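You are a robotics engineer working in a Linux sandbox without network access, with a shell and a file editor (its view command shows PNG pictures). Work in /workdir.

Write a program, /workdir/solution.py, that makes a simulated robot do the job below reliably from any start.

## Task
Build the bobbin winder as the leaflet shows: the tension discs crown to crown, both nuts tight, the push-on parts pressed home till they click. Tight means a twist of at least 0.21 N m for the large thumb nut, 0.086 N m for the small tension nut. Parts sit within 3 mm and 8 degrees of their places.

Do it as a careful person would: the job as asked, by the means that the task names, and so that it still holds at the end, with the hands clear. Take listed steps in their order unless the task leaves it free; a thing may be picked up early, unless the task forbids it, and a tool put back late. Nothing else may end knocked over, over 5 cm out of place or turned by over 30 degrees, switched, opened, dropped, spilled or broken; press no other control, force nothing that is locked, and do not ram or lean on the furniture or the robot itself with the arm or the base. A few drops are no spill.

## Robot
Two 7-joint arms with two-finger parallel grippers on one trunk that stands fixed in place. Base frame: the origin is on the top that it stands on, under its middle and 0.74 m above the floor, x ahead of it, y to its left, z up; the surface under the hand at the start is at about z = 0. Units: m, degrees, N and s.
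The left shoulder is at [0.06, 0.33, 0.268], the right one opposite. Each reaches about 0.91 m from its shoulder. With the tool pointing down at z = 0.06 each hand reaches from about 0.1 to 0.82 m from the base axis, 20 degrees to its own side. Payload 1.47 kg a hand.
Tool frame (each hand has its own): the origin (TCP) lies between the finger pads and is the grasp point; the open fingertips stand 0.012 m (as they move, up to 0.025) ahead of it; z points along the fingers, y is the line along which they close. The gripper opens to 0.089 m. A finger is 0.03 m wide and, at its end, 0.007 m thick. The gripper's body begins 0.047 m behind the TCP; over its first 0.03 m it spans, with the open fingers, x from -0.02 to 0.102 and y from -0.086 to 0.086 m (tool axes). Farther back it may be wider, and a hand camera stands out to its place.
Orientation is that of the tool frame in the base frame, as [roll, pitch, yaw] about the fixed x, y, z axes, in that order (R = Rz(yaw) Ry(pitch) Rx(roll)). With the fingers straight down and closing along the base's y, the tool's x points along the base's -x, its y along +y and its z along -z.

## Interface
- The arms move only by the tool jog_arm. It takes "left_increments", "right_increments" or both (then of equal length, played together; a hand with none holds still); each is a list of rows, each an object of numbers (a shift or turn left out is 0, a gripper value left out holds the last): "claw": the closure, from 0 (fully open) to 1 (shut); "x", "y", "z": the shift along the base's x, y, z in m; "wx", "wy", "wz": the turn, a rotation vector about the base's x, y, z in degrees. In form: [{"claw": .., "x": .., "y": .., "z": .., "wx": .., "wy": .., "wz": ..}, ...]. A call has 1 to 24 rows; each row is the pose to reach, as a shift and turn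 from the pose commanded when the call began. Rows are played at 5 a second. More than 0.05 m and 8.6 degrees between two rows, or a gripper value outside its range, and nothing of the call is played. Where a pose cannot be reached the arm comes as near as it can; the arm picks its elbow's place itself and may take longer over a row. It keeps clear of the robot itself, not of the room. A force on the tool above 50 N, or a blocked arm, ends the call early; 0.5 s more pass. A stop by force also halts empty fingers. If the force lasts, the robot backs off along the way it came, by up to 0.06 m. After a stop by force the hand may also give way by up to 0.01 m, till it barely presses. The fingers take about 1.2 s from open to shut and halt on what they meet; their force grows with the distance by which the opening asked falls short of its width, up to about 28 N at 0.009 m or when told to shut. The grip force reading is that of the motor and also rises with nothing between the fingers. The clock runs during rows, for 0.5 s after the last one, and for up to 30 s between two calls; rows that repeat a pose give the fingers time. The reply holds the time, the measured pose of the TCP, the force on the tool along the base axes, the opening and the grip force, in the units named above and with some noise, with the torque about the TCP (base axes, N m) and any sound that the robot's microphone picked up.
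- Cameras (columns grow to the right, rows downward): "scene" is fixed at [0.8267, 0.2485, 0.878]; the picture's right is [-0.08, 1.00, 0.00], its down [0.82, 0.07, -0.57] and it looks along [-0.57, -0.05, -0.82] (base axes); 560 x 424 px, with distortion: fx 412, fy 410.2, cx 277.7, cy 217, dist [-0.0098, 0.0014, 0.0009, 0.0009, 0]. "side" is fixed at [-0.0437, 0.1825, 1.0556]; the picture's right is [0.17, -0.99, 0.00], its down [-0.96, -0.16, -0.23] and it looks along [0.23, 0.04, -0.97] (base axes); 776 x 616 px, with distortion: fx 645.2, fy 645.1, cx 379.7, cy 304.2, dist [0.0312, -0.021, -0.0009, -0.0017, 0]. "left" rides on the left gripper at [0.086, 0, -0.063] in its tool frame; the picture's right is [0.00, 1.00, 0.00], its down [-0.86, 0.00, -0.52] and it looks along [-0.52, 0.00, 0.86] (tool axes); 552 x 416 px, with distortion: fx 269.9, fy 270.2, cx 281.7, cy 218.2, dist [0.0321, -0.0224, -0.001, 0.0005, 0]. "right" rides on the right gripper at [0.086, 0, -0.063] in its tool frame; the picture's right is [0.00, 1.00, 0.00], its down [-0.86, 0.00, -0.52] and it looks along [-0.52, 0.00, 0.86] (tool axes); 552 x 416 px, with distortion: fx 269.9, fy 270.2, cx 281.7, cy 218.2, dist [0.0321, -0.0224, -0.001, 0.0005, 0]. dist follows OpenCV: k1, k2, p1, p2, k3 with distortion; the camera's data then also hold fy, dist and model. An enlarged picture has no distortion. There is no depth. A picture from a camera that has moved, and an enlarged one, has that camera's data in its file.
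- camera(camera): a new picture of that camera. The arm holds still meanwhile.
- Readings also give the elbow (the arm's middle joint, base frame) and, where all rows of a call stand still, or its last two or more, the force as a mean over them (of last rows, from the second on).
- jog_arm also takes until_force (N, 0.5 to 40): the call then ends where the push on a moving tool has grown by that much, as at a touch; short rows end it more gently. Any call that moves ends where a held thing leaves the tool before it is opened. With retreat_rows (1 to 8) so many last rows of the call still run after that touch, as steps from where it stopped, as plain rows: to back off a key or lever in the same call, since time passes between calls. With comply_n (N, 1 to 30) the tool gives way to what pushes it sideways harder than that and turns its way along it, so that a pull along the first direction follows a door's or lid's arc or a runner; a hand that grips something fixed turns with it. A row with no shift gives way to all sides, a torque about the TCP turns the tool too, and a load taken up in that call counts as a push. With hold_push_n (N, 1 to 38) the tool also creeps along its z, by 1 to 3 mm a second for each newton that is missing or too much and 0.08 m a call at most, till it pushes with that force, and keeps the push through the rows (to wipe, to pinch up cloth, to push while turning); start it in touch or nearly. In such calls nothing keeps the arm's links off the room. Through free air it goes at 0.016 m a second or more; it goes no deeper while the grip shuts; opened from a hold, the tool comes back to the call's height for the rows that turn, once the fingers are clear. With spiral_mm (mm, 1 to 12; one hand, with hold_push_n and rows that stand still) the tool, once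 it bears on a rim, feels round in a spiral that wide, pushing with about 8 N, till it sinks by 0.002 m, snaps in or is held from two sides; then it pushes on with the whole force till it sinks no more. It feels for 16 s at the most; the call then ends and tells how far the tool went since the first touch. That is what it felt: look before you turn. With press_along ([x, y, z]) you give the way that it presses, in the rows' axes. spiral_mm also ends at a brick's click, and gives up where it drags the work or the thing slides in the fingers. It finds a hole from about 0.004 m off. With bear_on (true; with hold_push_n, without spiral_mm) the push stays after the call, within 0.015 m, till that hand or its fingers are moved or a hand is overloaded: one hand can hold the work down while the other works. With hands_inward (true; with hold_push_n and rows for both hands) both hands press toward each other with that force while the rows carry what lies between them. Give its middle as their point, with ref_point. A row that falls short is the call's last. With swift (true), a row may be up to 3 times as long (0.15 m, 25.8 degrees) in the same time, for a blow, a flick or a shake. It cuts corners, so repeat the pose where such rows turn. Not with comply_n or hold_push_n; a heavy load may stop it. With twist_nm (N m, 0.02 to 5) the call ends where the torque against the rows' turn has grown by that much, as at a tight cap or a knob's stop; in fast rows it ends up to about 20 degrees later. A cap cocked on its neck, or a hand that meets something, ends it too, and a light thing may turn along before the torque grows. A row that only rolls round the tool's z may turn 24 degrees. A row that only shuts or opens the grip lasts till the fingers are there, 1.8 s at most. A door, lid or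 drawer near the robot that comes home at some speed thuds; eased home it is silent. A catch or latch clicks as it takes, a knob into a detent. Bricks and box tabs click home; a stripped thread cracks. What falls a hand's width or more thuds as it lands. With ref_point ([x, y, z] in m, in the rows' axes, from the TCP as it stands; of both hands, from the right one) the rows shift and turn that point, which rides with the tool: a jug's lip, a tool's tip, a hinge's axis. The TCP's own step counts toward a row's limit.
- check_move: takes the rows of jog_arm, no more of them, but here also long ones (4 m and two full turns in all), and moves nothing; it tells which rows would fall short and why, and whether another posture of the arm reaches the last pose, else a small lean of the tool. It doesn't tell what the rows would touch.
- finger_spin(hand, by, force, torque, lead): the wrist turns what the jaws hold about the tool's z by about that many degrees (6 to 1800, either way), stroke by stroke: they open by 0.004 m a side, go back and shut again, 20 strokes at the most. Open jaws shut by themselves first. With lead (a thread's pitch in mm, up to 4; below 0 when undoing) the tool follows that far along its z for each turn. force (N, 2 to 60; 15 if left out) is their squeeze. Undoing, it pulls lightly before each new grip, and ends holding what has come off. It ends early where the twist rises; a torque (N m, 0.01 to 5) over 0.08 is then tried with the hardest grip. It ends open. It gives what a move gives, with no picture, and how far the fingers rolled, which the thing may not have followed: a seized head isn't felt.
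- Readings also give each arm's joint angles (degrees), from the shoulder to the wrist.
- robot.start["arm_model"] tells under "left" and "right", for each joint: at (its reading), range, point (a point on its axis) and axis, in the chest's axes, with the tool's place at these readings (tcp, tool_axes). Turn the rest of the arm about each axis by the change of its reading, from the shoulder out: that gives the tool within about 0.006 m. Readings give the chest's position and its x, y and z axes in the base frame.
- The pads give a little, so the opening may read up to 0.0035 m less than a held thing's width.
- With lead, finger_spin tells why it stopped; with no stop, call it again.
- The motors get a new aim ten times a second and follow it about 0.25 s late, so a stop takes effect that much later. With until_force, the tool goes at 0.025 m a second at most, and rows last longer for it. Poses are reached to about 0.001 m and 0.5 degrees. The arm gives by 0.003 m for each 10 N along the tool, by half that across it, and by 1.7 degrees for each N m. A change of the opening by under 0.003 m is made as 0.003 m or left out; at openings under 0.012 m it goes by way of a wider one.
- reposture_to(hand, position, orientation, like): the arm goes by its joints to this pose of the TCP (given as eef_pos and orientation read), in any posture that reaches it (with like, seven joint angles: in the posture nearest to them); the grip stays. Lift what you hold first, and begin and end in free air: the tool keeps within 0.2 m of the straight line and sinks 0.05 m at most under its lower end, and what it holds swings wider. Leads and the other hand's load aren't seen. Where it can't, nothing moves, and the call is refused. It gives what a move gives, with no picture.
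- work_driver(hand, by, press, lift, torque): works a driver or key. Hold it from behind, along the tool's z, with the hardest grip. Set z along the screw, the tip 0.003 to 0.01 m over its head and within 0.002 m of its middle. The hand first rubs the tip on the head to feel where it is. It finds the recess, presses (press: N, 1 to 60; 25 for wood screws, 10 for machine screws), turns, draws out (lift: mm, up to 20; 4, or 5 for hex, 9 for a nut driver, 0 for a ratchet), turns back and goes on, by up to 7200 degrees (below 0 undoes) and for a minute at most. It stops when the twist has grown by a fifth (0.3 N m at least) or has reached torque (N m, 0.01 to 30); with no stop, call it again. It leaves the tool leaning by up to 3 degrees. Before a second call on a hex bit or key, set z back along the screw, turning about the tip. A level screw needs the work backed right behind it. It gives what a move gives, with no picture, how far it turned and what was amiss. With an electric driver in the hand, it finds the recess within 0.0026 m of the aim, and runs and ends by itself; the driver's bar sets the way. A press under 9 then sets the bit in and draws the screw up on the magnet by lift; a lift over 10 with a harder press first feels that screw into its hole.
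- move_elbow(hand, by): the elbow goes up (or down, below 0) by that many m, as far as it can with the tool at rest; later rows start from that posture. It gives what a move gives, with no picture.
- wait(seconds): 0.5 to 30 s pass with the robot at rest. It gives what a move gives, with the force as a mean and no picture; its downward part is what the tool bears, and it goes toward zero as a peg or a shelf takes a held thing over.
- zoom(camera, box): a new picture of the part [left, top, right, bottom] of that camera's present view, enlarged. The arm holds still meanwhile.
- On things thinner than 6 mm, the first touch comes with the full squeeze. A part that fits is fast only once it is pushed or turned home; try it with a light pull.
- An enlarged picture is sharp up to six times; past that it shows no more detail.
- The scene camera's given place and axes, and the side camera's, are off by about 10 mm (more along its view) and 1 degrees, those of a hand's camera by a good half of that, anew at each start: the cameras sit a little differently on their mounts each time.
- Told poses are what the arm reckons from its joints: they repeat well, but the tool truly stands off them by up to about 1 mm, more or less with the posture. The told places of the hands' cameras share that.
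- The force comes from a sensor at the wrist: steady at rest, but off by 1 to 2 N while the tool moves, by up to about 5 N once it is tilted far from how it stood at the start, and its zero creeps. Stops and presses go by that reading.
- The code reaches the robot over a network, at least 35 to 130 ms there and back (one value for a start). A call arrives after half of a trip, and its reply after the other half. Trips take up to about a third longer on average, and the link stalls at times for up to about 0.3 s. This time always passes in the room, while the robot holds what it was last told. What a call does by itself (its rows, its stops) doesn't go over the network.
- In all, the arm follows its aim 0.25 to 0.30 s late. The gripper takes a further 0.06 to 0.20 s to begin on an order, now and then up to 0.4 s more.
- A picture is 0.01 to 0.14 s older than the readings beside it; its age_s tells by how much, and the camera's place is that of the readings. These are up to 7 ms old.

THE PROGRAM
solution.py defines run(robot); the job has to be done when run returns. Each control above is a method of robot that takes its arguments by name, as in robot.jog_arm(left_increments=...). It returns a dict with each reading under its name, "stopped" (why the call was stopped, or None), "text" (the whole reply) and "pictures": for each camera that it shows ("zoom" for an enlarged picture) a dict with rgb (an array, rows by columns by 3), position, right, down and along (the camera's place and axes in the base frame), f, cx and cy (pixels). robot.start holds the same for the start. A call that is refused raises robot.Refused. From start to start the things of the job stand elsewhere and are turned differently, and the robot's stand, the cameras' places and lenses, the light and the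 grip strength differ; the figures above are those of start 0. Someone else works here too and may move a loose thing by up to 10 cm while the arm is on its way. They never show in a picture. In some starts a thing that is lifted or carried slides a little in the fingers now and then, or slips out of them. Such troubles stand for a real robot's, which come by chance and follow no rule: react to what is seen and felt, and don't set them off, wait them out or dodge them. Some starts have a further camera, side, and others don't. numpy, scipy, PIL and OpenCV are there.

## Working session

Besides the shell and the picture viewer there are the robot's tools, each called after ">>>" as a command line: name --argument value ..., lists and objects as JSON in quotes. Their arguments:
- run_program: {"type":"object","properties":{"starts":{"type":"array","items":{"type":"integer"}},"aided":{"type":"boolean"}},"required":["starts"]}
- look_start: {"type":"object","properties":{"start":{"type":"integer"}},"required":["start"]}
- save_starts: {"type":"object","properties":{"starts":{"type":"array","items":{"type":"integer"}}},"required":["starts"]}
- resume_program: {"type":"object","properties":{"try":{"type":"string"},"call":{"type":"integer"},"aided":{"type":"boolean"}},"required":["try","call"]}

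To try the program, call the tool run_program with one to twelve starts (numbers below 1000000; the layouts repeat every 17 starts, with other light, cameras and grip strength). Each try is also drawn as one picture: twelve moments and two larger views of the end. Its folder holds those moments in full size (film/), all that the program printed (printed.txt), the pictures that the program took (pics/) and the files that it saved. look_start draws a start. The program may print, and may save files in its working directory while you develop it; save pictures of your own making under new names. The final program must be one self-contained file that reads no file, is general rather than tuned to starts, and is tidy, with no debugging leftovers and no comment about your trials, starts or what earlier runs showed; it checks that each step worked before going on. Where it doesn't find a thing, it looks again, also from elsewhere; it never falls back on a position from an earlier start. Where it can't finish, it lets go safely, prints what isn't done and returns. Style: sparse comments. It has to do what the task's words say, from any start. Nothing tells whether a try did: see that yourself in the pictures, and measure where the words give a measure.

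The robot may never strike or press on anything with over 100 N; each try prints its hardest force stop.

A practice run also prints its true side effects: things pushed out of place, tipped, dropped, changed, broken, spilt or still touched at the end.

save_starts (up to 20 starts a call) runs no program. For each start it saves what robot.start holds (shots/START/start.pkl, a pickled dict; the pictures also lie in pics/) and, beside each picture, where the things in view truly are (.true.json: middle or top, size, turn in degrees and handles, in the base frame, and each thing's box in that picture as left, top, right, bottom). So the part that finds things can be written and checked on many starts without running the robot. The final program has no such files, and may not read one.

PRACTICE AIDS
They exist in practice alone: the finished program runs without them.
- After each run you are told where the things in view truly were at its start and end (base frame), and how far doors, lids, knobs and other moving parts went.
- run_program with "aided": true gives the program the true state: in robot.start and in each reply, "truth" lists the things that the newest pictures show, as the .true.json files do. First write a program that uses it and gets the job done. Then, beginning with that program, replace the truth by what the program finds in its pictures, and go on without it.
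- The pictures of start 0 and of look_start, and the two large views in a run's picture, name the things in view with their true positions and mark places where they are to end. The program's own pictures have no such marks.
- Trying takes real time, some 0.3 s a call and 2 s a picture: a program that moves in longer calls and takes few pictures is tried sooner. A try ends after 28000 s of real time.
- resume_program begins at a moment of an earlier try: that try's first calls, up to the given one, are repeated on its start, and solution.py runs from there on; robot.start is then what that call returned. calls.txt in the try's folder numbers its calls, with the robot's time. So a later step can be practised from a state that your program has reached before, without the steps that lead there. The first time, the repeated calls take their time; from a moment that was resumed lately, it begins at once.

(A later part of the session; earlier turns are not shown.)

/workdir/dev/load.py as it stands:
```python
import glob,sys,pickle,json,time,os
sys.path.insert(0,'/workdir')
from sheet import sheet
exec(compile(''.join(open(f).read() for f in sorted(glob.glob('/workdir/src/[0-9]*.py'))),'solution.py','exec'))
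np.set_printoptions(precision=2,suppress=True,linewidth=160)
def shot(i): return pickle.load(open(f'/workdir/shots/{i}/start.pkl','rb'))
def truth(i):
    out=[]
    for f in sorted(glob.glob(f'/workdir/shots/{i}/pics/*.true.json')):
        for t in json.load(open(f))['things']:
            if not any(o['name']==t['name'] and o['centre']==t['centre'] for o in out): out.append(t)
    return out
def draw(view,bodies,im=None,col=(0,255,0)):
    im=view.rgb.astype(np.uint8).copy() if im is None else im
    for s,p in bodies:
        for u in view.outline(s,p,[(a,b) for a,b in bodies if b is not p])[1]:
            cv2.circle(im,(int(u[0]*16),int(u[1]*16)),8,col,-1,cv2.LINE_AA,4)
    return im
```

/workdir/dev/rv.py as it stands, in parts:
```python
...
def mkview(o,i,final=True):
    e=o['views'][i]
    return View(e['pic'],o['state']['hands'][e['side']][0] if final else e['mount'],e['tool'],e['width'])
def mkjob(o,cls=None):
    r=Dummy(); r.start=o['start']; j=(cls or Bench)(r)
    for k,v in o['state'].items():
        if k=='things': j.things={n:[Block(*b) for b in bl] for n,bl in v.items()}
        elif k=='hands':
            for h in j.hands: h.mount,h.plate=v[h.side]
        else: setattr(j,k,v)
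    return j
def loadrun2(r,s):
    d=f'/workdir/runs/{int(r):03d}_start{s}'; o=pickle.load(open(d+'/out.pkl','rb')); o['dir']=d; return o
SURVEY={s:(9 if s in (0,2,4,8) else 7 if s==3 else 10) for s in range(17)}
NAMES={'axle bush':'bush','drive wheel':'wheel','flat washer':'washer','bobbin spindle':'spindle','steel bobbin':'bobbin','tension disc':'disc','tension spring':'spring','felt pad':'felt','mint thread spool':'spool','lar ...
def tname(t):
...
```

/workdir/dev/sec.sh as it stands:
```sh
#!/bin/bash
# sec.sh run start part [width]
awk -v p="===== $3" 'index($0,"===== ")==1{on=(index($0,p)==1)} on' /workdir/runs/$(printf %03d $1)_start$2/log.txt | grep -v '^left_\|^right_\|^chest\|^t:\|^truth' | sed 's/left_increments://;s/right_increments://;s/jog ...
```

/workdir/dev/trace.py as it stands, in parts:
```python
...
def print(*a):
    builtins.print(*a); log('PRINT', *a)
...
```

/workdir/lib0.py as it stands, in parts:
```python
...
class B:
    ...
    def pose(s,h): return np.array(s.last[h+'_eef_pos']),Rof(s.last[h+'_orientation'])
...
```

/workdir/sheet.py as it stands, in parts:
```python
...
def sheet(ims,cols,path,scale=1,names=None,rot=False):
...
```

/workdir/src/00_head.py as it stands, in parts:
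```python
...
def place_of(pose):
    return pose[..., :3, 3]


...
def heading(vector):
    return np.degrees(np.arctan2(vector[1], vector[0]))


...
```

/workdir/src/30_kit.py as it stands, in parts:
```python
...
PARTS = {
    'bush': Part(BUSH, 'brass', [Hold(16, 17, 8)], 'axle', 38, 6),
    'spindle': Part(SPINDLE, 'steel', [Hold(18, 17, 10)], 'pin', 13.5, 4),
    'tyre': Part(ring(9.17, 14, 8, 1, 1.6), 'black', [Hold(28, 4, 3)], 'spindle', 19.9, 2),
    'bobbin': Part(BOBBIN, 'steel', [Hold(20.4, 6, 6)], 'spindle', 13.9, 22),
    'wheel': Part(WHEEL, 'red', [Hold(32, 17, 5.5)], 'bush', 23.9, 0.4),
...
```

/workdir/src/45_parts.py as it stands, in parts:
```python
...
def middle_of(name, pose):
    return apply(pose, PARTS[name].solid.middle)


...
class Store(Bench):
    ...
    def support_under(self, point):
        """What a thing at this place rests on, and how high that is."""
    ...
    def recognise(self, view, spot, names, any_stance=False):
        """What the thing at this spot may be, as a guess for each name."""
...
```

```bash
cd /workdir; for s in 10 11 15 16; do echo "--- $s"; grep -A60 "fingers missed" runs/023_start$s/log.txt | grep -E "PICK|MISHAP|claw=1" | cut -c1-200 | head -4; done; dev/sec.sh 23 16 felt 200 | tail -32; dev/sec.sh 23 16 stopper 200 | grep -vE "ease|seen|view" | head -40
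```

```text
--- 10
PRINT MISHAP 1311.7 the fingers missed the stopper
PICK stopper right cost 3.8 lean 0 off [ 0.11  0.42 -0.  ] [ 0. -0.  0.] grip [ 0.    0.   29.79]
  [1333.6] jog_arm right_increments:3r:claw=1.00 -> [341.6 -11.5  42.3] w16.0 F [-0.5  1.4  0.4]   | stops so far: 6, the hardest at 92 N
--- 11
PRINT MISHAP 140.6 the fingers missed the bush
PICK bush left cost 3.9 lean 0 off [-0.54  0.59  0.  ] [-0. -0.  0.] grip [ 0.    0.   34.29]
  [161.4] jog_arm left_increments:3r:claw=1.00 -> [304.5 473.6  33.7] w15.6 F [ 0.2  0.2 -0.1]   | 
--- 15
PRINT MISHAP 318.1 the fingers missed the wheel
PICK wheel left cost 1.8 lean 0 off [0.17 0.64 0.01] [   0.     -0.   -119.57] grip [ 0.    0.   36.35]
PICK wheel left cost 1.6 lean 0 off [ 0.17 -0.1   0.01] [-0.01 -0.   -0.12] grip [-0.    0.   36.35]
  [347.8] jog_arm left_increments:3r:claw=1.00 -> [541.9 182.6  36.9] w31.9 F [-0.1 -0.5  0.1]   | 
--- 16
PRINT MISHAP 303.2 the fingers missed the wheel
PICK wheel left cost 2.2 lean 0 off [ 0.09 -0.16  0.  ] [  -0.      0.   -142.96] grip [ 0.   -0.   36.35]
PICK wheel left cost 1.5 lean 0 off [-0.03 -0.02  0.  ] [-0.   -0.    0.04] grip [ 0.    0.   36.35]
  [329.7] jog_arm left_increments:3r:claw=1.00 -> [551.3 265.4  36. ] w31.2 F [-0.4 -0.2  2.1]   | 
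 ease h 66.16 off [-0.05 0.63] F [ 0. -0.2 0.3] drift [ 0.11 -0.11] rot [-0.16 0.06 -0.01] w 31.2 
 [1126.1] jog 13r:x=-0.30 y=-0.02 z=-49.16 wx=-0.00 wy=-0.00 wz=0.00 until_force:4 -> [262.8 83.8 59.3] w31.2 F [-0.1 -0.4 1.4] | 
 ease h 16.66 off [-0.11 -0.33] F [ 0. -0.2 0.2] drift [-0.13 0.08] rot [-0.06 0.06 -0.01] w 31.2 
 [1127.1] jog 2r:x=0.05 y=-0.16 z=-2.00 wx=0.01 wy=0.00 wz=-0.00 -> [263. 83.8 57.5] w31.2 F [ 0.1 -0.3 1.1] | 
 ease h 14.86 off [-0.24 -0.16] F [ 0.2 -0.1 -0.1] drift [-0.06 -0.11] rot [-0.16 0.06 -0.01] w 31.2 
 [1128.1] jog 2r:x=0.02 y=-0.18 z=-0.86 wx=-0.01 wy=-0.00 wz=0.00 -> [263.2 82.9 56.5] w31.2 F [ 0.2 -0.5 1.4] | 
 ease h 13.86 off [0.26 0.61] F [ 0.3 -0.3 0.2] drift [-0.06 -0.26] rot [-0.16 0.06 -0.01] w 31.2 
EASED felt h 13.86 way 70 lift 14.0 snaps 0
 [1129.7] jog 2r:claw=0.56 -> [263.1 83. 56.4] w39.3 F [ 0.3 -0.5 1.4] | 
 [1130.9] jog 3r:z=83.92 -> [262.2 84. 140.4] w39.3 F [ 0. -0.4 1.5] | 
 [1132.0] wait seconds:0.5 -> [262.7 83.2 140.6] w39.3 F [ 0.1 -0.5 1.4] | 
 view 159 left at [263. 83. 22.] 57.2
 common shift [-0.08 0.7 0.08]
CHECK felt [ 0.41 -0.6 1.87 0.22 -0. -0. ] 0.95
PRINT MISHAP 1132.0 no hand gets over the felt
 [1133.3] jog 2r:claw=0.47 -> [262.7 83.3 140.5] w47.3 F [ 0. -0.3 1.4] | 
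 [1134.4] wait seconds:0.5 -> [262.7 83.3 140.5] w47.3 F [ 0. -0.4 1.3] | 
 view 160 left at [263. 83. 22.] 57.2
 common shift [-0.06 0.77 0.07]
CHECK felt [ 0.41 -0.59 1.82 0.23 0.01 -0. ] 0.94
PRINT MISHAP 1134.4 no hand gets over the felt
 [1135.7] jog 2r:claw=0.38 -> [262.7 83.3 140.5] w55.3 F [ 0. -0.3 1.3] | 
 [1136.8] wait seconds:0.5 -> [262.7 83.3 140.5] w55.3 F [-0.1 -0.2 1.2] | 
 view 161 left at [263. 83. 22.] 57.2
 common shift [-0.06 0.75 0.07]
CHECK felt [ 0.41 -0.6 1.81 0.16 -0.05 -0. ] 0.95
PRINT MISHAP 1136.8 no hand gets over the felt
 [1138.2] jog 2r:claw=0.29 -> [262.7 83.3 140.4] w63.3 F [ 0.1 -0.3 1.3] | 
 [1139.2] wait seconds:0.5 -> [262.7 83.3 140.4] w63.3 F [ 0.1 -0.4 1.2] | 
 view 162 left at [263. 83. 22.] 57.2
 common shift [-0.01 0.05 0.16]
CHECK felt [ 0.37 -0.07 1.42 -0.24 -0.01 -0. ] 0.95
===== stopper 1176.1 110.509723288
 [1178.0] reposture_to hand:left like:[70, 1, 0, 137, 0, 42, 130] -> [205.2 -65.5 110. ] w34.5 F [-0.2 -0.4 1.5] dq 6.0 | 
 [1179.5] jog 2r:claw=0.70 -> [205.2 -65.2 110.1] w26.5 F [ 0. -0.2 1.2] | 
 [1180.5] wait seconds:0.5 -> [205.2 -65.2 110.1] w26.5 F [ 0. -0.1 1.2] | 
PICK stopper left cost 5.5 lean 0 off [2.21 4.05 8. ] [-0. -0. 0.] grip [-0. 0. 29.79]
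 [1182.1] reposture_to hand:left like:[69, 0, 0, 137, 0, 43, 135] -> [208.4 -61.5 118.4] w26.5 F [ 0. -0.4 1.1] dq 6.0 | 
 [1183.2] jog 2r:claw=0.70 -> [208.3 -61.6 118.3] w26.5 F [-0.1 -0.5 1.1] | 
 [1184.2] wait seconds:0.5 -> [208.3 -61.6 118.3] w26.5 F [ 0. -0.5 1.1] | 
PICK stopper left cost 3.0 lean 0 off [ 0.02 0.06 -0. ] [ 0. -0. 0.] grip [ 0. 0. 29.79]
 [1185.4] jog 2r:x=0.02 y=0.06 z=-51.50 wx=0.00 wy=-0.00 -> [208. -60.6 66. ] w26.5 F [ 0.1 -0.2 1.1] | 
 [1186.8] jog 4r:z=-13.50 until_force:4 -> [208.2 -60.8 52.4] w26.5 F [ 0.3 -0.4 1.2] | 
 [1188.0] jog 3r:z=-3.00 until_force:3 -> [208.3 -61.4 50. ] w26.5 F [ 0. -0.4 1.2] | 
 [1189.8] jog 3r:claw=1.00 -> [208.3 -61.3 49.9] w0.0 F [ 0.1 -0.3 1.3] | 
PRINT MISHAP 1189.8 the fingers missed the stopper
 [1191.6] jog 2r:claw=0.56 -> [208.3 -61.3 49.9] w38.7 F [ 0. -0.3 1.2] | 
 [1192.6] jog 2r:z=68.00 -> [208.3 -60.4 117.8] w38.7 F [-0.1 0.1 1. ] | 
 [1194.1] reposture_to hand:left like:[64, -20, 0, 133, 0, 67, 139] -> [223.1 -4.7 252.7] w38.7 F [-0.1 -0.1 1.3] dq 2.0 | 
 [1195.9] jog 2r:claw=0.00 -> [223.1 -4.7 252.5] w88.7 F [-0.1 -0.2 1.2] | 
 [1196.9] wait seconds:0.5 -> [223.1 -4.7 252.5] w88.7 F [ 0. -0.2 1.2] | 
 [1200.0] reposture_to hand:left like:[69, 0, 0, 137, 0, 43, 114] -> [206.5 -61.5 118. ] w88.7 F [ 0.2 -0.4 1.4] dq 5.0 | 
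 [1202.1] jog 2r:claw=0.70 -> [206.5 -61.5 117.9] w27.2 F [ 0. -0.5 1.2] | 
 [1203.1] wait seconds:0.5 -> [206.5 -61.5 117.9] w27.2 F [ 0. -0.5 1.2] | 
PICK stopper left cost 3.2 lean 0 off [ 1.79 -0.19 -0. ] [ 0. -0. 0.] grip [ 0. -0. 29.79]
 [1204.3] jog 2r:x=1.79 y=-0.19 z=-51.50 wy=-0.00 -> [209. -61.7 66.8] w27.2 F [-0.1 -0.1 1.2] | 
 [1205.7] jog 4r:z=-13.50 until_force:4 -> [208.3 -61.2 52.8] w27.2 F [ 0.2 -0.2 1. ] | 
 [1206.9] jog 3r:z=-3.00 until_force:3 -> [208.3 -61.4 49.2] w27.2 F [0.1 0. 1. ] | 
 [1208.7] jog 3r:claw=1.00 -> [208.2 -61.4 50.3] w0.0 F [0. 0. 0.8] | 
PRINT MISHAP 1208.7 the fingers missed the stopper
 [1210.3] jog 2r:claw=0.56 -> [208.2 -61.4 50.3] w38.7 F [0. 0. 0.8] | 
 [1211.3] jog 2r:z=68.00 -> [208.3 -61.2 118.1] w38.7 F [ 0.5 -0.1 0.8] | 
 [1212.8] reposture_to hand:left like:[64, -20, 0, 132, 0, 67, 139] -> [223.8 -4.9 252.7] w38.7 F [0.6 0. 1.3] dq 1.0 | 
 [1214.6] jog 2r:claw=0.00 -> [223.9 -5.1 252.5] w88.7 F [ 0.2 -0.2 1.3] | 
 [1215.7] wait seconds:0.5 -> [223.9 -5. 252.6] w88.7 F [ 0.1 -0.4 1.2] | 
 [1218.7] reposture_to hand:left like:[69, 0, 0, 137, 0, 43, 114] -> [206.7 -61.8 117.1] w88.7 F [ 0.3 -0.1 1.2] dq 3.0 | 
 [1220.7] jog 2r:claw=0.70 -> [207.2 -61.7 117.4] w27.2 F [ 0.3 -0.2 1.1] | 
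 [1221.8] wait seconds:0.5 -> [207.2 -61.7 117.4] w27.2 F [ 0.1 -0.1 1.1] | 
PICK stopper left cost 3.2 lean 0 off [ 1.78 -0.35 -0. ] [ 0. -0. 0.] grip [ 0. 0. 29.79]
 [1222.9] jog 2r:x=1.78 y=-0.35 z=-51.50 wx=0.00 wy=-0.00 -> [208.7 -61.7 66.1] w27.2 F [0.3 0.1 1.1] | 
 [1224.3] jog 4r:z=-13.50 until_force:4 -> [208.8 -62.2 52.9] w27.2 F [ 0.2 -0.4 1.1] | 
 [1225.5] jog 3r:z=-3.00 until_force:3 -> [208.8 -62. 49.5] w27.2 F [ 0.1 -0.4 1. ] | 
```

```bash
cd /workdir; dev/sec.sh 23 16 stopper 200 | grep -E "seen|view|PICK|claw=1" | head -40; cd dev; python3 - <<'EOF'
from rv import *
o=loadrun2(23,16)
ids=[i for i,e in enumerate(o['views']) if e['tag']=='stopper']
print(ids, place_of(o['state']['board']), heading(o['state']['board'][:,0]))
for i in ids[:3]: print([t for t in o['views'][i]['truth'] if 'stopper' in t['name']])
sheet([np.asarray(o['views'][i]['pic']['rgb']) for i in ids[:12]],4,'/workdir/v/a.png',0.55,[f"{i} {o['views'][i]['fn']}" for i in ids[:12]])
EOF
```

```text
 view 168 left at [206. -65. 17.] 52.800000000000004
 seen [206. -65. 17.] [('stopper', 127, 0.8, 0, [207.8, -61.3, 24.7])]
PICK stopper left cost 5.5 lean 0 off [2.21 4.05 8. ] [-0. -0. 0.] grip [-0. 0. 29.79]
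 view 169 left at [208. -61. 25.] 52.800000000000004
 seen [208. -61. 25.] [('stopper', 120, 0.78, 0, [207.7, -61.3, 24.7])]
PICK stopper left cost 3.0 lean 0 off [ 0.02 0.06 -0. ] [ 0. -0. 0.] grip [ 0. 0. 29.79]
 [1189.8] jog 3r:claw=1.00 -> [208.3 -61.3 49.9] w0.0 F [ 0.1 -0.3 1.3] | 
 view 170 left at [208. -61. 8.] 300
 view 171 left at [211. -67. 20.] 80
 seen [211. -67. 20.] [('stopper', 85, 0.63, 0, [206.9, -61.5, 24.7])]
 view 172 left at [ -1. -163. 8.] 80
 seen [ -1. -163. 8.] []
 view 173 left at [172. 54. 20.] 80
 seen [172. 54. 20.] []
 view 174 left at [174. -95. 20.] 80
 seen [174. -95. 20.] []
 view 175 left at [173. -21. 20.] 80
 seen [173. -21. 20.] []
 view 176 left at [134. 17. 20.] 80
 seen [134. 17. 20.] []
 view 177 left at [ 95. -20. 20.] 80
 seen [ 95. -20. 20.] []
 view 178 left at [210. 17. 20.] 80
 seen [210. 17. 20.] []
 view 179 left at [136. -59. 20.] 80
 seen [136. -59. 20.] []
 view 180 left at [60. -6. 8.] 80
 seen [60. -6. 8.] []
 view 181 left at [277. -18. 20.] 80
 seen [277. -18. 20.] []
 view 182 left at [247. -18. 20.] 80
 seen [247. -18. 20.] []
 view 183 left at [207. -62. 25.] 52.800000000000004
 seen [207. -62. 25.] [('stopper', 144, 0.87, 0, [208.6, -61.8, 24.7])]
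PICK stopper left cost 3.2 lean 0 off [ 1.79 -0.19 -0. ] [ 0. -0. 0.] grip [ 0. -0. 29.79]
 [1208.7] jog 3r:claw=1.00 -> [208.2 -61.4 50.3] w0.0 F [0. 0. 0.8] | 
 view 184 left at [209. -62. 8.] 300
 view 185 left at [210. -67. 20.] 80
 seen [210. -67. 20.] [('stopper', 88, 0.65, 0, [207.2, -61.4, 24.7])]
 view 186 left at [172. 55. 20.] 80
[168, 169, 170, 171, 172, 173, 174, 175, 176, 177, 178, 179, 180, 181, 182, 183, 184, 185, 186, 187, 188, 189, 190, 191, 192, 193, 194, 195, 196, 197, 198, 199, 200, 201, 202, 203, 204, 205, 206, 207, 208, 209, 210, 211, 212, 213, 214, 215, 216, 217] [169.15 -21.43  11.99] 135.0749505625211
[]
[]
[]
```

View /workdir/v/a.png

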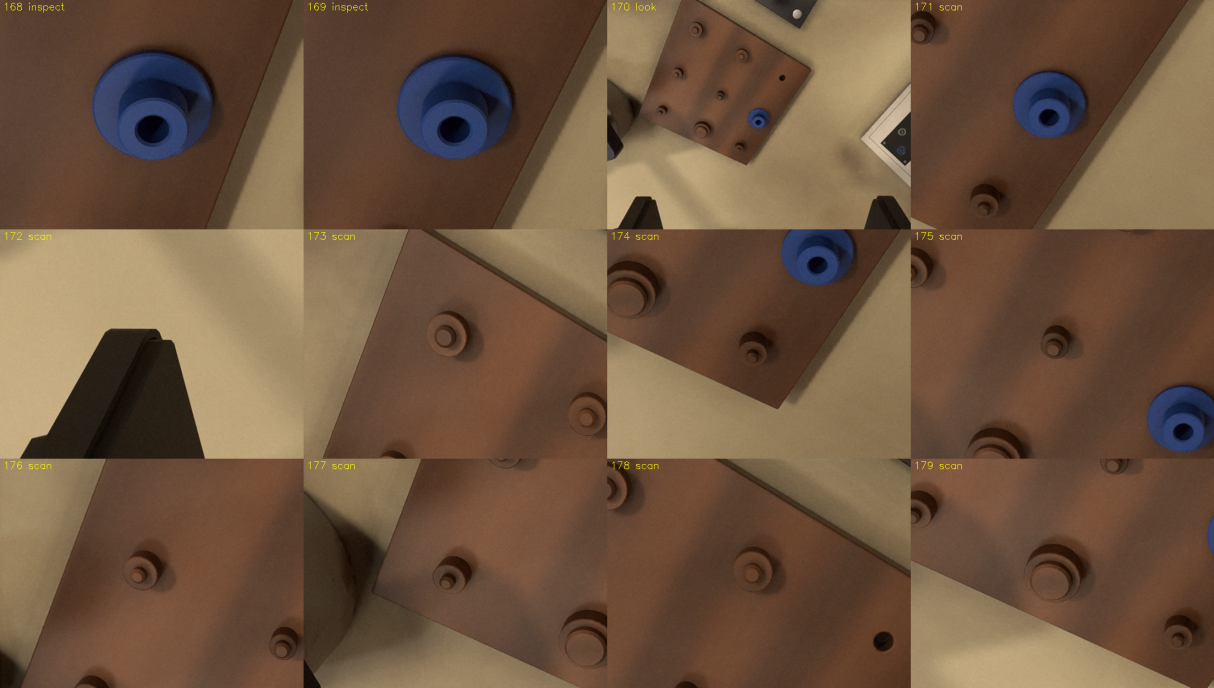

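```bash
cd /workdir/dev; cat > t_x.py <<'EOF'
from rv import *
import collections
res=collections.defaultdict(list)
for r,ss in ((23,range(9,17)),(18,range(8))):
  for s in ss:
    o=loadrun2(r,s); j=mkjob(o,Job); j.built={}
    raw={}
    def put_down(view,name,pose): raw[name]=pose; return pose,False
    j.put_down=put_down
    for i,e in enumerate(o['views']):
        n=e['tag']
        if e['fn']=='inspect' and j.support_under(e['point'])[0]=='board' and n!='spool pin':
            g=j.recognise(mkview(o,i),e['point'],[n])
            if n in g and g[n].pose[2,2]>0.9: res[n].append(round(middle_of(n,g[n].pose)[2]-PARTS[n].solid.middle[2],1))
for n,v in res.items(): print(n,sorted(map(float,v)))
EOF
python3 t_x.py
```

```text
tyre [13.6, 19.6, 19.6, 19.8, 19.9, 19.9, 19.9, 20.0, 20.2, 20.3, 20.4, 20.5, 20.5, 20.6, 20.7, 20.7]
washer [13.6, 13.7, 13.7, 13.7, 13.7, 13.7, 13.7, 13.7, 13.7, 13.7, 13.7, 13.8, 13.9, 14.2, 14.5, 14.5, 14.8, 14.9, 15.1, 15.6, 15.6, 15.6, 15.6, 15.7, 15.7, 15.7, 15.7, 15.8, 15.8, 15.8, 15.8, 16.1, 16.1, 16.2, 16.4, 17.3, 17.4, 17.5, 17.5, 17.5, 17.6, 17.6, 17.7, 19.4, 19.7, 19.9, 20.3]
lower disc [18.4, 18.6, 18.6, 18.8, 18.9, 19.0, 19.0, 19.0, 19.1, 19.4, 19.8, 20.3]
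upper disc [18.3, 18.6, 18.8, 18.9, 19.0, 19.2, 19.2, 19.3, 19.4, 19.4, 19.6, 20.5]
spring [11.2, 11.4, 11.5, 11.7, 12.4, 12.4, 12.6, 12.6, 13.1, 13.2, 14.0, 14.6, 15.2]
felt [19.3, 19.5, 19.5, 19.8, 19.8, 19.8, 19.8, 20.1, 20.1, 20.4]
stopper [11.6, 11.9, 11.9, 12.0, 12.1, 12.1, 12.2, 12.2, 12.2, 12.3, 12.3, 12.3, 13.3, 15.0, 16.1, 17.1, 17.1]
```

```bash
cd /workdir; dev/sec.sh 23 13 felt 190 | tail -42 | grep -v "view\|seen \[.*\[\]"; dev/sec.sh 23 13 stopper 190 | grep -E "GRIP|HOME|EASED|MISHAP|CHECK|PRESSED|ease h (9|1)[0-9.]" | head -50
```

```text
 [1294.6] wait seconds:0.5 -> [198.5 122.5 36.9] w31.7 F [0.3 0. 0.2] | 
GRIP felt rest [ 0.48 -0.16 -0. 0.02 -0.1 -0. ] 0.27
 truth-est (tool axes) felt pad [-0.7 -0.19 0. ] 180 0
 [1295.7] jog 2r:z=6.00 -> [198.5 122.1 43.3] w31.7 F [ 0.4 -0.2 -0.4] | 
 [1296.7] jog 2r:z=62.40 -> [198.7 122.1 105.6] w31.7 F [0.4 0.5 0.2] | 
 [1297.8] reposture_to hand:right like:[68, 8, 5, 125, -1, 48, -47] -> [198.2 121.5 130.5] w31.7 F [ 0.4 -0.1 -0.7] dq 0.0 | 
 [1298.7] reposture_to hand:right like:[71, 4, 0, 128, -3, 47, -47] -> [221.1 102.4 142. ] w31.7 F [ 0. 0.2 -0.6] dq 4.0 | 
 [1299.8] wait seconds:0.5 -> [221. 102.6 142.4] w31.7 F [ 0.2 0.2 -0.3] | 
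 likely [-0.05 0.06 0.09 -0.07 0.26 0.01] 0.86 free [-0.5 0.01 0.49 -0.14 -0.02 -0.01] 0.88
GRIP felt [-0.05 0.06 0.09 -0.07 0.26 0.01] 0.86
 truth-est (tool axes) felt pad [-0.19 0.46 -0.37] 177 3
HOME felt [3.38 2.17] 0.75 111
 [1301.8] jog 1r:x=0.65 y=2.55 z=-21.95 wx=-1.71 wy=2.18 wz=-0.06 -> [221.4 104.6 120.9] w31.7 F [ 0.3 -0.4 -0.3] | 
 ease h 76.38 off [0.41 0.08] F [0. 0. 0.] drift [0. 0.] rot [0.18 0.08 0.03] w 31.7 
 [1302.8] jog 2r:x=-0.02 y=0.17 z=-2.00 -> [221.8 105.3 118.5] w31.7 F [0.4 0. 0.2] | 
 ease h 73.99 off [-0.34 0.45] F [0.1 0.4 0.5] drift [-0.04 0.2 ] rot [0.18 0.08 0.03] w 31.7 
 [1303.8] jog 2r:x=-0.23 y=-0.25 z=-2.00 wx=-0.02 wy=0.01 wz=-0.00 -> [221.3 104.2 116.3] w31.7 F [ 0.3 0.3 -0.2] | 
 ease h 71.79 off [ 0.76 -0.05] F [0. 0.7 0.1] drift [-0.25 0.08] rot [0.1 0.03 0.03] w 31.7 
 [1304.8] jog 2r:x=0.08 y=0.50 z=-1.99 wx=0.02 wy=-0.01 wz=0.00 -> [221. 105.7 114.4] w31.7 F [0.6 0.2 0. ] | 
 ease h 69.92 off [-0.78 -0.36] F [0.3 0.6 0.3] drift [-0.23 0.54] rot [0.1 0.03 0.13] w 31.7 
 [1305.7] jog 2r:x=0.22 y=-0.39 z=-1.99 wx=-0.01 wy=0.00 wz=-0.00 -> [221.7 105.4 113.8] w31.7 F [-0.4 -0.3 3. ] | 
 ease h 69.31 off [-0.51 0.36] F [-0.7 0.1 3.3] drift [-0.01 0.22] rot [ 0.15 -0.06 0.03] w 31.7 
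 [1306.7] jog 2r:x=-0.45 y=-0.84 z=-1.99 wx=-0.12 wy=0.05 wz=-0.00 -> [221.7 105.3 113.6] w31.7 F [ 0. -0.7 5.2] | 
 ease h 69.11 off [-0.41 0.36] F [-0.3 -0.3 5.5] drift [-0.27 -0.02] rot [ 0.15 -0.06 0.03] w 31.7 stuck
 [1307.7] jog 2r:x=-0.11 y=-0.95 z=-1.49 wx=-0.17 wy=0.01 wz=-3.00 -> [220.9 103.4 108.8] w31.7 F [0.9 0.8 0.4] | 
 ease h 64.33 off [ 1.85 -1.08] F [0.6 1.2 0.7] drift [-0.49 -0.26] rot [-0.36 0.24 -2.98] w 31.7 
 [1310.9] jog 13r:x=1.30 y=1.46 z=-49.31 wx=0.31 wy=-0.07 wz=3.00 until_force:4 -> [222.4 104.7 59.7] w31.7 F [-0.2 0.2 0. ] | 
 ease h 15.22 off [-0.73 0.41] F [-0.5 0.6 0.3] drift [0.12 0.81] rot [-0.04 0.07 0.12] w 31.7 
 [1311.9] jog 2r:x=-0.26 y=-0.39 z=-1.99 wx=-0.01 wy=0.01 wz=-0.00 -> [222.3 104.4 57.4] w31.7 F [ 0.2 0.2 -0.2] | 
 ease h 12.93 off [-0.43 0.31] F [-0.1 0.6 0.1] drift [-0.15 0.52] rot [-0.13 0.02 0.12] w 31.7 
 [1312.9] jog 2r:x=-0.14 y=-0.12 z=-0.92 wx=0.01 wy=-0.00 wz=0.00 -> [222.4 104.3 56.7] w31.7 F [ 0.4 0.1 -0.1] | 
 ease h 12.23 off [-0.35 0.4 ] F [0.1 0.5 0.2] drift [-0.31 0.37] rot [-0.13 0.02 0.12] w 31.7 
EASED felt h 12.23 way 70 lift 12.0 snaps 0
 [1314.3] jog 2r:claw=0.55 -> [222.3 104.3 56.7] w39.6 F [ 0.3 0. -0.2] | 
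 [1315.5] jog 3r:z=85.63 -> [221.5 104.1 143. ] w39.6 F [ 0.7 0.2 -0.3] | 
 [1316.5] wait seconds:0.5 -> [221.5 104.2 142.5] w39.6 F [ 0.6 0.3 -0.4] | 
 common shift [ 0.51 -0.19 0.06]
CHECK felt [ 0.69 0.23 -0.62 -0.17 0.07 -0. ] 0.69
GRIP stopper rest [ 0.42 0.03 0.05 -0.02 -0.04 0.01] 0.64
GRIP stopper [-0.03 -0.01 0.09 -0.01 0. 0.01] 0.64
HOME stopper [2.9 1.94] 0.43 44
 ease h 16.97 off [-0.14 0.34] F [0. 0. 0.] drift [0. 0.] rot [-0.03 0.14 -0.19] w 15.6 
 ease h 14.88 off [0.27 0.14] F [ 0. 0.3 -0.1] drift [-0.17 -0.07] rot [-0.03 0.14 -0.19] w 15.6 
 ease h 12.47 off [0.09 0.22] F [-0.1 0.5 0.1] drift [-0.24 0.1 ] rot [-0.03 0.14 -0.19] w 15.6 
 ease h 11.18 off [-0.1 -0.05] F [-0.1 0.7 0.8] drift [-0.36 0.2 ] rot [-0.03 0.14 -0.19] w 15.6 
 ease h 11.07 off [-0.39 0.1 ] F [-0.3 -0.4 4. ] drift [-0.35 0.23] rot [-0.05 0.04 -0.19] w 15.6 stuck
 ease h 11.08 off [-0.34 -0.06] F [ 0.1 -0.2 6.5] drift [-0.43 -0.01] rot [ 0.24 -0.03 -0.18] w 15.6 stuck
 ease h 11.08 off [-0.12 -0.02] F [-0.1 0.7 7.8] drift [-0.39 -0.2 ] rot [ 0.17 0.08 -2.88] w 15.6 stuck
 ease h 10.98 off [-0.68 0.35] F [-0.9 -0.2 11.5] drift [-0.39 -0.18] rot [-0.07 -0.47 2.91] w 15.6 stuck
 ease h 10.98 off [-0.05 0.04] F [-0.2 0.8 12.3] drift [-0.68 -0.54] rot [ 0.24 -0.04 -2.88] w 15.6 stuck
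 ease h 10.87 off [-0.23 0.48] F [-0.5 -0.1 14.1] drift [-0.72 -0.48] rot [-0.15 -0.35 2.71] w 15.6 stuck
 ease h 10.46 off [-0.98 0.48] F [-1.5 -1.1 17.1] drift [-1.02 -0.6 ] rot [ 0.3 -0.16 -2.87] w 15.6 stuck
EASED stopper h 10.46 way 10.5 lift 0.0 snaps 0
PRINT MISHAP 1388.1 the stopper would not go on
GRIP stopper [-0.04 0.05 -0.37 0.03 0.11 -0.01] 0.58
HOME stopper [0.78 2.15] 0.34 45
 ease h 17.09 off [0.35 0.08] F [0. 0. 0.] drift [0. 0.] rot [ 0.17 -0.03 0.11] w 15.6 
 ease h 14.58 off [0.07 0.15] F [ 0.2 -0.3 0. ] drift [-0.04 0.17] rot [ 0.17 -0.03 0.11] w 15.6 
 ease h 12.48 off [-0.22 0.14] F [0.4 0. 0. ] drift [-0.09 0.17] rot [ 0.17 -0.03 0.11] w 15.6 
 ease h 11.20 off [-0.15 -0.16] F [0.1 0.5 1.7] drift [-0.11 0.06] rot [ 0.24 -0.15 0.11] w 15.6 
 ease h 11.09 off [-0.45 -0.06] F [-0.2 -0.1 4.5] drift [-0.02 0.05] rot [ 0.24 -0.15 0.11] w 15.6 stuck
 ease h 11.09 off [ 0.04 -0.04] F [-0.2 0.5 6.7] drift [-0.02 -0.19] rot [ 0.07 -0. 0.11] w 15.6 stuck
 ease h 11.16 off [-0.42 0.35] F [-0.2 -0.6 10.4] drift [-0.02 -0.11] rot [-0.02 0.03 -2.9 ] w 15.6 stuck
 ease h 11.08 off [-0.04 0.08] F [ 0. -0.2 11.7] drift [-0.22 -0.39] rot [-0.15 -0.05 3. ] w 15.6 stuck
 ease h 10.88 off [-0.5 0.17] F [-0.6 -0.1 12.9] drift [-0.26 -0.44] rot [ 0.11 -0.22 -2.69] w 15.6 stuck
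 ease h 10.71 off [-0.17 -0.4 ] F [ 0.2 -0.4 14.7] drift [-0.42 -0.7 ] rot [-0.27 -0.12 2.89] w 15.6 stuck
 ease h 10.68 off [-0.53 0.22] F [-0.9 -0.2 17.8] drift [-0.19 -0.83] rot [ 0.18 -0.35 -2.69] w 15.6 stuck
EASED stopper h 10.68 way 10.5 lift 0.0 snaps 0
PRINT MISHAP 1404.1 the stopper would not go on
GRIP stopper [-0.01 -0.08 -0.82 -0.01 -0. 0.01] 0.52
HOME stopper [0.45 2.14] 0.37 45
 ease h 16.90 off [-0.03 -0.33] F [0. 0. 0.] drift [0. 0.] rot [0.06 0. 0.01] w 15.6 
 ease h 14.40 off [ 0.14 -0.47] F [-0.6 -0.2 -0.1] drift [ 0.17 -0.01] rot [-0.04 0.03 0.01] w 15.6 
 ease h 12.13 off [-0.24 0.92] F [ 0. -0.2 0.1] drift [0.33 0.03] rot [-0.04 0.03 0.01] w 15.6 
 ease h 11.69 off [ 0.12 -0.25] F [-0.2 -0.6 2.4] drift [-0.13 -0.11] rot [ 0.03 -0.09 0.11] w 15.6 stuck
 ease h 11.68 off [ 0.11 -0.1 ] F [-0.3 -0.4 5.5] drift [-0.03 -0.13] rot [0.06 0. 0.01] w 15.6 stuck
 ease h 11.66 off [0.21 0.22] F [-0.4 0.3 6.9] drift [-0.02 -0.12] rot [-0.11 0.15 3.11] w 15.6 stuck
 ease h 11.67 off [-0.64 -0.08] F [-0.5 -0.5 9.9] drift [-0.18 0.02] rot [ 0.12 0.19 -2.89] w 15.6 stuck
 ease h 11.56 off [-0.44 0.34] F [-1.1 -0.5 11.3] drift [-0.19 -0.36] rot [-0.01 -0.29 2.71] w 15.6 stuck
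 ease h 11.58 off [-0.17 -0.07] F [-0.5 0.5 12.3] drift [-0.49 -0.64] rot [ 0.19 -0.25 -2.88] w 15.6 stuck
 ease h 11.55 off [-0.71 0.4 ] F [-0.3 -0.7 16.2] drift [-0.52 -0.66] rot [ 0.16 -0.02 2.62] w 15.6 stuck
EASED stopper h 11.55 way 10.5 lift 0.0 snaps 0
PRINT MISHAP 1419.8 the stopper would not go on
GRIP stopper [-0.02 -0.02 0.07 -0.02 0.04 0.01] 0.54
HOME stopper [2.9 0.7] 0.39 42
 ease h 16.95 off [-0.44 -0.12] F [0. 0. 0.] drift [0. 0.] rot [0.15 0.04 0.01] w 15.6 
 ease h 13.82 off [0.6 0.47] F [ 0. -0.6 -0.4] drift [ 0.06 -0.22] rot [ 0.12 -0.06 0.11] w 15.6 
 ease h 12.76 off [-0.1 -0.29] F [-0.1 -0.5 -0.4] drift [-0.17 0.01] rot [ 0.12 -0.06 0.11] w 15.6 
```

```bash
cd /workdir; dev/sec.sh 23 13 "spool pin" 170 | grep -E "PICK|GRIP|truth|HOME|EASED|MISHAP|CHECK|PRESSED|ease h|view" | tail -32;  dev/sec.sh 23 13 felt 170 | grep -E "GRIP|HOME|EASED|MISHAP|CHECK|PRESSED|ease h|common" | head -24; dev/sec.sh 23 13 spool 170 | grep -E "HOME|EASED|CHECK"; grep -h -E "HOME (felt|spool |stopper)|CHECK spool pin" runs/023_start1[0-6]/log.txt runs/018_start[136]/log.txt | grep -v "HOME spool pin"
```

```text
 view 157 right at [290. 10. 35.] 116.60000000000001
PICK spool pin right cost 3.6 lean 20 off [-0.65 -0.32 -0. ] [ 0. -0. 0.] grip [ 6.05 -0. 50.35]
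 view 158 right at [290. 10. 35.] 108.0
GRIP spool pin rest [ 0.33 0.06 0.02 0.09 0.06 -0.84] 0.56
 truth-est (tool axes) spool pin [-0.66 -0.05 0.22] 0 0
 view 159 right at [228. 94. 99.] 108.0
GRIP spool pin [-0. -0. 0.05 0.01 0.01 -0.22] 0.62
 truth-est (tool axes) spool pin [-1.13 -0.35 0.44] 0 0
 view 160 right at [227. 95. 12.] 34
HOME spool pin [-0.28 -0.11] 0.96 26
 ease h 14.10 off [-0.15 0.5 ] F [0. 0. 0.] drift [0. 0.] rot [-0.09 0.06 -0.2 ] w 6.5 
 ease h 11.50 off [ 0.45 -1. ] F [ 0. -0.1 -0.5] drift [-0.25 -0.08] rot [-0.09 0.06 -0.2 ] w 6.5 
 ease h 10.70 off [0.05 0.2 ] F [ 0. 0.2 -0.5] drift [0.25 0.14] rot [-0.09 0.06 -0.2 ] w 6.5 
 ease h 8.58 off [ 0.15 -0.39] F [-1.5 0.2 0.5] drift [0.15 0.19] rot [-0.09 0.16 -0.2 ] w 6.5 
 ease h 7.70 off [-0.05 -0.3 ] F [-1.4 -0.8 2.8] drift [0.16 0.28] rot [-0.09 0.06 -0.2 ] w 6.5 
 ease h 6.90 off [ 0.05 -0.3 ] F [-2.7 -1.3 5.2] drift [0.14 0.16] rot [-0.09 0.06 -0.2 ] w 6.5 
 ease h 6.52 off [ 0.06 -0.41] F [-2.4 -1.3 8. ] drift [-0.03 0.03] rot [ 0. -0.04 -0.17] w 6.5 stuck
 ease h 5.92 off [ 0.08 -0.43] F [-2.7 -1.3 11.4] drift [-0.11 -0.09] rot [ 0.01 -0.04 2.73] w 6.5 
 ease h 5.92 off [ 0.07 -0.51] F [-1.9 -1.7 12.8] drift [-0.22 -0.21] rot [-0.09 -0.04 0.2 ] w 6.5 stuck
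 ease h 4.84 off [-0.02 -0.44] F [-2.3 -0.8 14.5] drift [-0.19 -0.38] rot [ 0.01 -0.14 2.73] w 6.5 
 ease h 4.54 off [-0.08 -0.53] F [-2.7 -2.1 18.2] drift [-0.25 -0.48] rot [ 0.1 -0.14 0.17] w 6.5 stuck
 ease h 4.32 off [ 0.16 -0.63] F [-1.8 0.1 18.2] drift [-0.31 -0.77] rot [ 0.01 -0.04 2.83] w 6.5 stuck
 ease h 4.00 off [ 0.11 -0.48] F [-3.2 -1.2 21.2] drift [-0.21 -0.68] rot [-0.1 -0.44 -2.9 ] w 6.5 stuck
 ease h 0.18 off [ 0.21 -0.37] F [-2.9 1.5 16.7] drift [-0.35 -0.77] rot [-0.18 -0.34 2.86] w 6.5 
EASED spool pin h 0.18 way 8 lift 0.0 snaps 1
 view 161 right at [227. 95. 35.] 116.60000000000001
CHECK spool pin [ 0.25 0.1 0.75 0.39 -2.89 0. ] 0.86
GRIP felt rest [ 0.51 -0.14 0.05 -0.2 0.04 0.01] 0.79
GRIP felt [-0.04 -0. 0.06 -0.09 0.1 -0. ] 0.84
HOME felt [0.77 1.95] 0.86 116
 ease h 75.99 off [-0.53 -0.77] F [0. 0. 0.] drift [0. 0.] rot [ 0.02 0.05 -0.09] w 31.7 
 ease h 73.74 off [0.27 0.02] F [0.2 0.4 0.3] drift [ 0.38 -0.26] rot [-0.07 0.1 -0.09] w 31.7 
 ease h 71.85 off [ 0.24 -0.16] F [0.2 0.2 0.2] drift [ 0.4 -0.08] rot [-0.07 0.1 -0.09] w 31.7 
 ease h 70.14 off [0.08 0.09] F [0.3 0.5 1.2] drift [0.5 0.06] rot [ 0.02 0.05 -0.09] w 31.7 
 ease h 70.13 off [-0.46 0.41] F [0.1 0.1 4. ] drift [0.49 0.16] rot [ 0.11 0. -0.08] w 31.7 stuck
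 ease h 70.03 off [-0.01 0.19] F [-0.5 1.2 5.2] drift [ 0.3 -0.05] rot [ 0.24 0.04 -0.08] w 31.7 stuck
 ease h 70.03 off [-0.32 0.44] F [-0.5 0.7 8.3] drift [0.14 0.09] rot [ 0.07 0.14 -2.89] w 31.7 stuck
 ease h 69.95 off [-0.31 -0.12] F [-0.8 0.7 9.7] drift [-0.14 0.01] rot [-0.07 0.1 2.91] w 31.7 stuck
 ease h 70.04 off [-0.82 0.24] F [-0.7 -0.1 13.1] drift [-0.17 -0.06] rot [ 0.07 0.14 -2.79] w 31.7 stuck
 ease h 69.76 off [-0.6 -0.1] F [-1. -0.2 14.8] drift [-0.38 -0.49] rot [-0.35 -0.21 2.9 ] w 31.7 stuck
 ease h 69.54 off [-0.63 0.26] F [-0.6 2. 14.7] drift [-0.45 -0.81] rot [ 0.09 -0.22 -2.88] w 31.7 stuck
 ease h 68.55 off [ 2.95 -1.27] F [ 1.3 2.6 16. ] drift [-0.65 -0.89] rot [-0.51 0.34 2.98] w 31.7 
 ease h 67.06 off [ 1.39 -0.9 ] F [ 0.2 1.3 17.7] drift [0.14 0.9 ] rot [-0.61 -0.05 0.19] w 31.7 
 ease h 66.64 off [ 0.68 -0.21] F [ 0.1 0.3 20.2] drift [0.61 1.75] rot [-0.61 -0.05 0.19] w 31.7 stuck
 ease h 66.33 off [0.49 0.12] F [ 0.3 1.3 20.8] drift [0.73 2.12] rot [-0.34 0.03 -3. ] w 31.7 stuck
 ease h 65.53 off [0.14 0.09] F [ 0.4 0.5 22.7] drift [0.7 2.52] rot [-0.6 0.38 2.58] w 31.7 
 ease h 64.61 off [-0.31 0.9 ] F [ 0.9 0. 24.7] drift [0.71 2.65] rot [-0.46 0.21 0.09] w 31.7 
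 ease h 64.01 off [-0.28 0.85] F [ 1.3 -1.5 27.3] drift [0.37 2.5 ] rot [-0.55 0.26 -0.02] w 31.7 stuck
 ease h 63.81 off [-0.44 0.77] F [ 1.9 1.8 28. ] drift [0.1 2.18] rot [-0.13 0.38 -3.2 ] w 31.7 stuck
 ease h 62.04 off [-0.54 0.3 ] F [ 1.1 2.4 28.3] drift [-0.06 2.17] rot [-0.78 0.25 2.97] w 31.2 
 ease h 61.04 off [-0.8 0.17] F [ 0.8 0.8 30.5] drift [-0.08 2.19] rot [-0.38 0.16 -0.11] w 30.7 
HOME spool pin [-0.28 -0.11] 0.96 26
EASED spool pin h 0.18 way 8 lift 0.0 snaps 1
CHECK spool pin [ 0.25 0.1 0.75 0.39 -2.89 0. ] 0.86
HOME spool [4.35 1.43] 0.88 157
EASED spool h 0.24 way 66 lift 0.0 snaps 0
CHECK spool [ 0.87 -0.05 1. -0.47 -0.2 -0. ] 0.38
CHECK spool [ 0.47 -0.04 -0.72 -1.77 1.4 -0.01] 0.75
CHECK spool pin [ 0.22 -0.05  0.74  0.09  1.25  0.  ] 0.86
HOME felt [-0.61 -0.14] 0.98 119
HOME spool [-0.69 -0.96] 0.71 161
HOME stopper [-0.85 -1.32] 0.80 47
CHECK spool pin [ 0.01 -0.14  1.38  1.23 -0.52  0.  ] 0.81
HOME felt [-0.87  0.32] 0.93 109
HOME spool [-0.69  0.29] 0.89 150
HOME stopper [-0.63  0.9 ] 0.65 45
CHECK spool pin [ 0.25  0.1   0.75  0.39 -2.89  0.  ] 0.86
HOME felt [0.77 1.95] 0.86 116
HOME felt [3.38 2.17] 0.75 111
HOME spool [4.35 1.43] 0.88 157
HOME stopper [2.9  1.94] 0.43 44
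HOME stopper [0.78 2.15] 0.34 45
HOME stopper [0.45 2.14] 0.37 45
HOME stopper [2.9 0.7] 0.39 42
HOME stopper [4.17 0.43] 0.94 41
CHECK spool pin [-0.    0.1  -0.2   0.1  -0.15 -0.  ] 0.86
HOME felt [-0.45  0.02] 0.70 100
HOME spool [-0.18  0.17] 0.94 144
HOME stopper [-0.27  0.44] 0.67 42
CHECK spool pin [ 0.02 -0.03  0.1   0.56  0.19  0.  ] 0.79
HOME felt [-0.07 -0.35] 0.86 104
HOME spool [-0.13 -0.24] 0.83 153
HOME stopper [ 0.04 -0.14] 0.74 45
CHECK spool pin [ 0.01  0.12  1.25 -0.14  0.06  0.  ] 0.80
HOME felt [0.02 0.11] 0.73 113
HOME spool [ 0.   -0.46] 0.78 156
HOME stopper [-0.35  0.07] 0.69 47
CHECK spool pin [-0.23 -0.06  1.32  0.06 -0.14 -0.  ] 0.78
HOME felt [0.63 0.01] 0.85 109
HOME spool [0.74 0.04] 0.89 160
HOME stopper [ 0.62 -0.04] 0.69 42
CHECK spool pin [ 0.15  0.18  0.81  0.37 -2.06  0.  ] 0.85
HOME felt [ 0.72 -0.66] 0.68 117
HOME spool [-0.43 -0.67] 0.67 161
HOME stopper [-1.16 -0.86] 0.92 45
CHECK spool pin [-0.68 -0.75  1.32  0.05  1.14 -0.  ] 0.62
HOME felt [-1.21 -0.79] 0.31 106
HOME spool [-0.37 -0.13] 0.20 150
HOME spool [-0.96 -0.97] 0.26 145
HOME spool [-0.59 -0.15] 0.08 150
HOME stopper [0.48 0.29] 0.04 44
```

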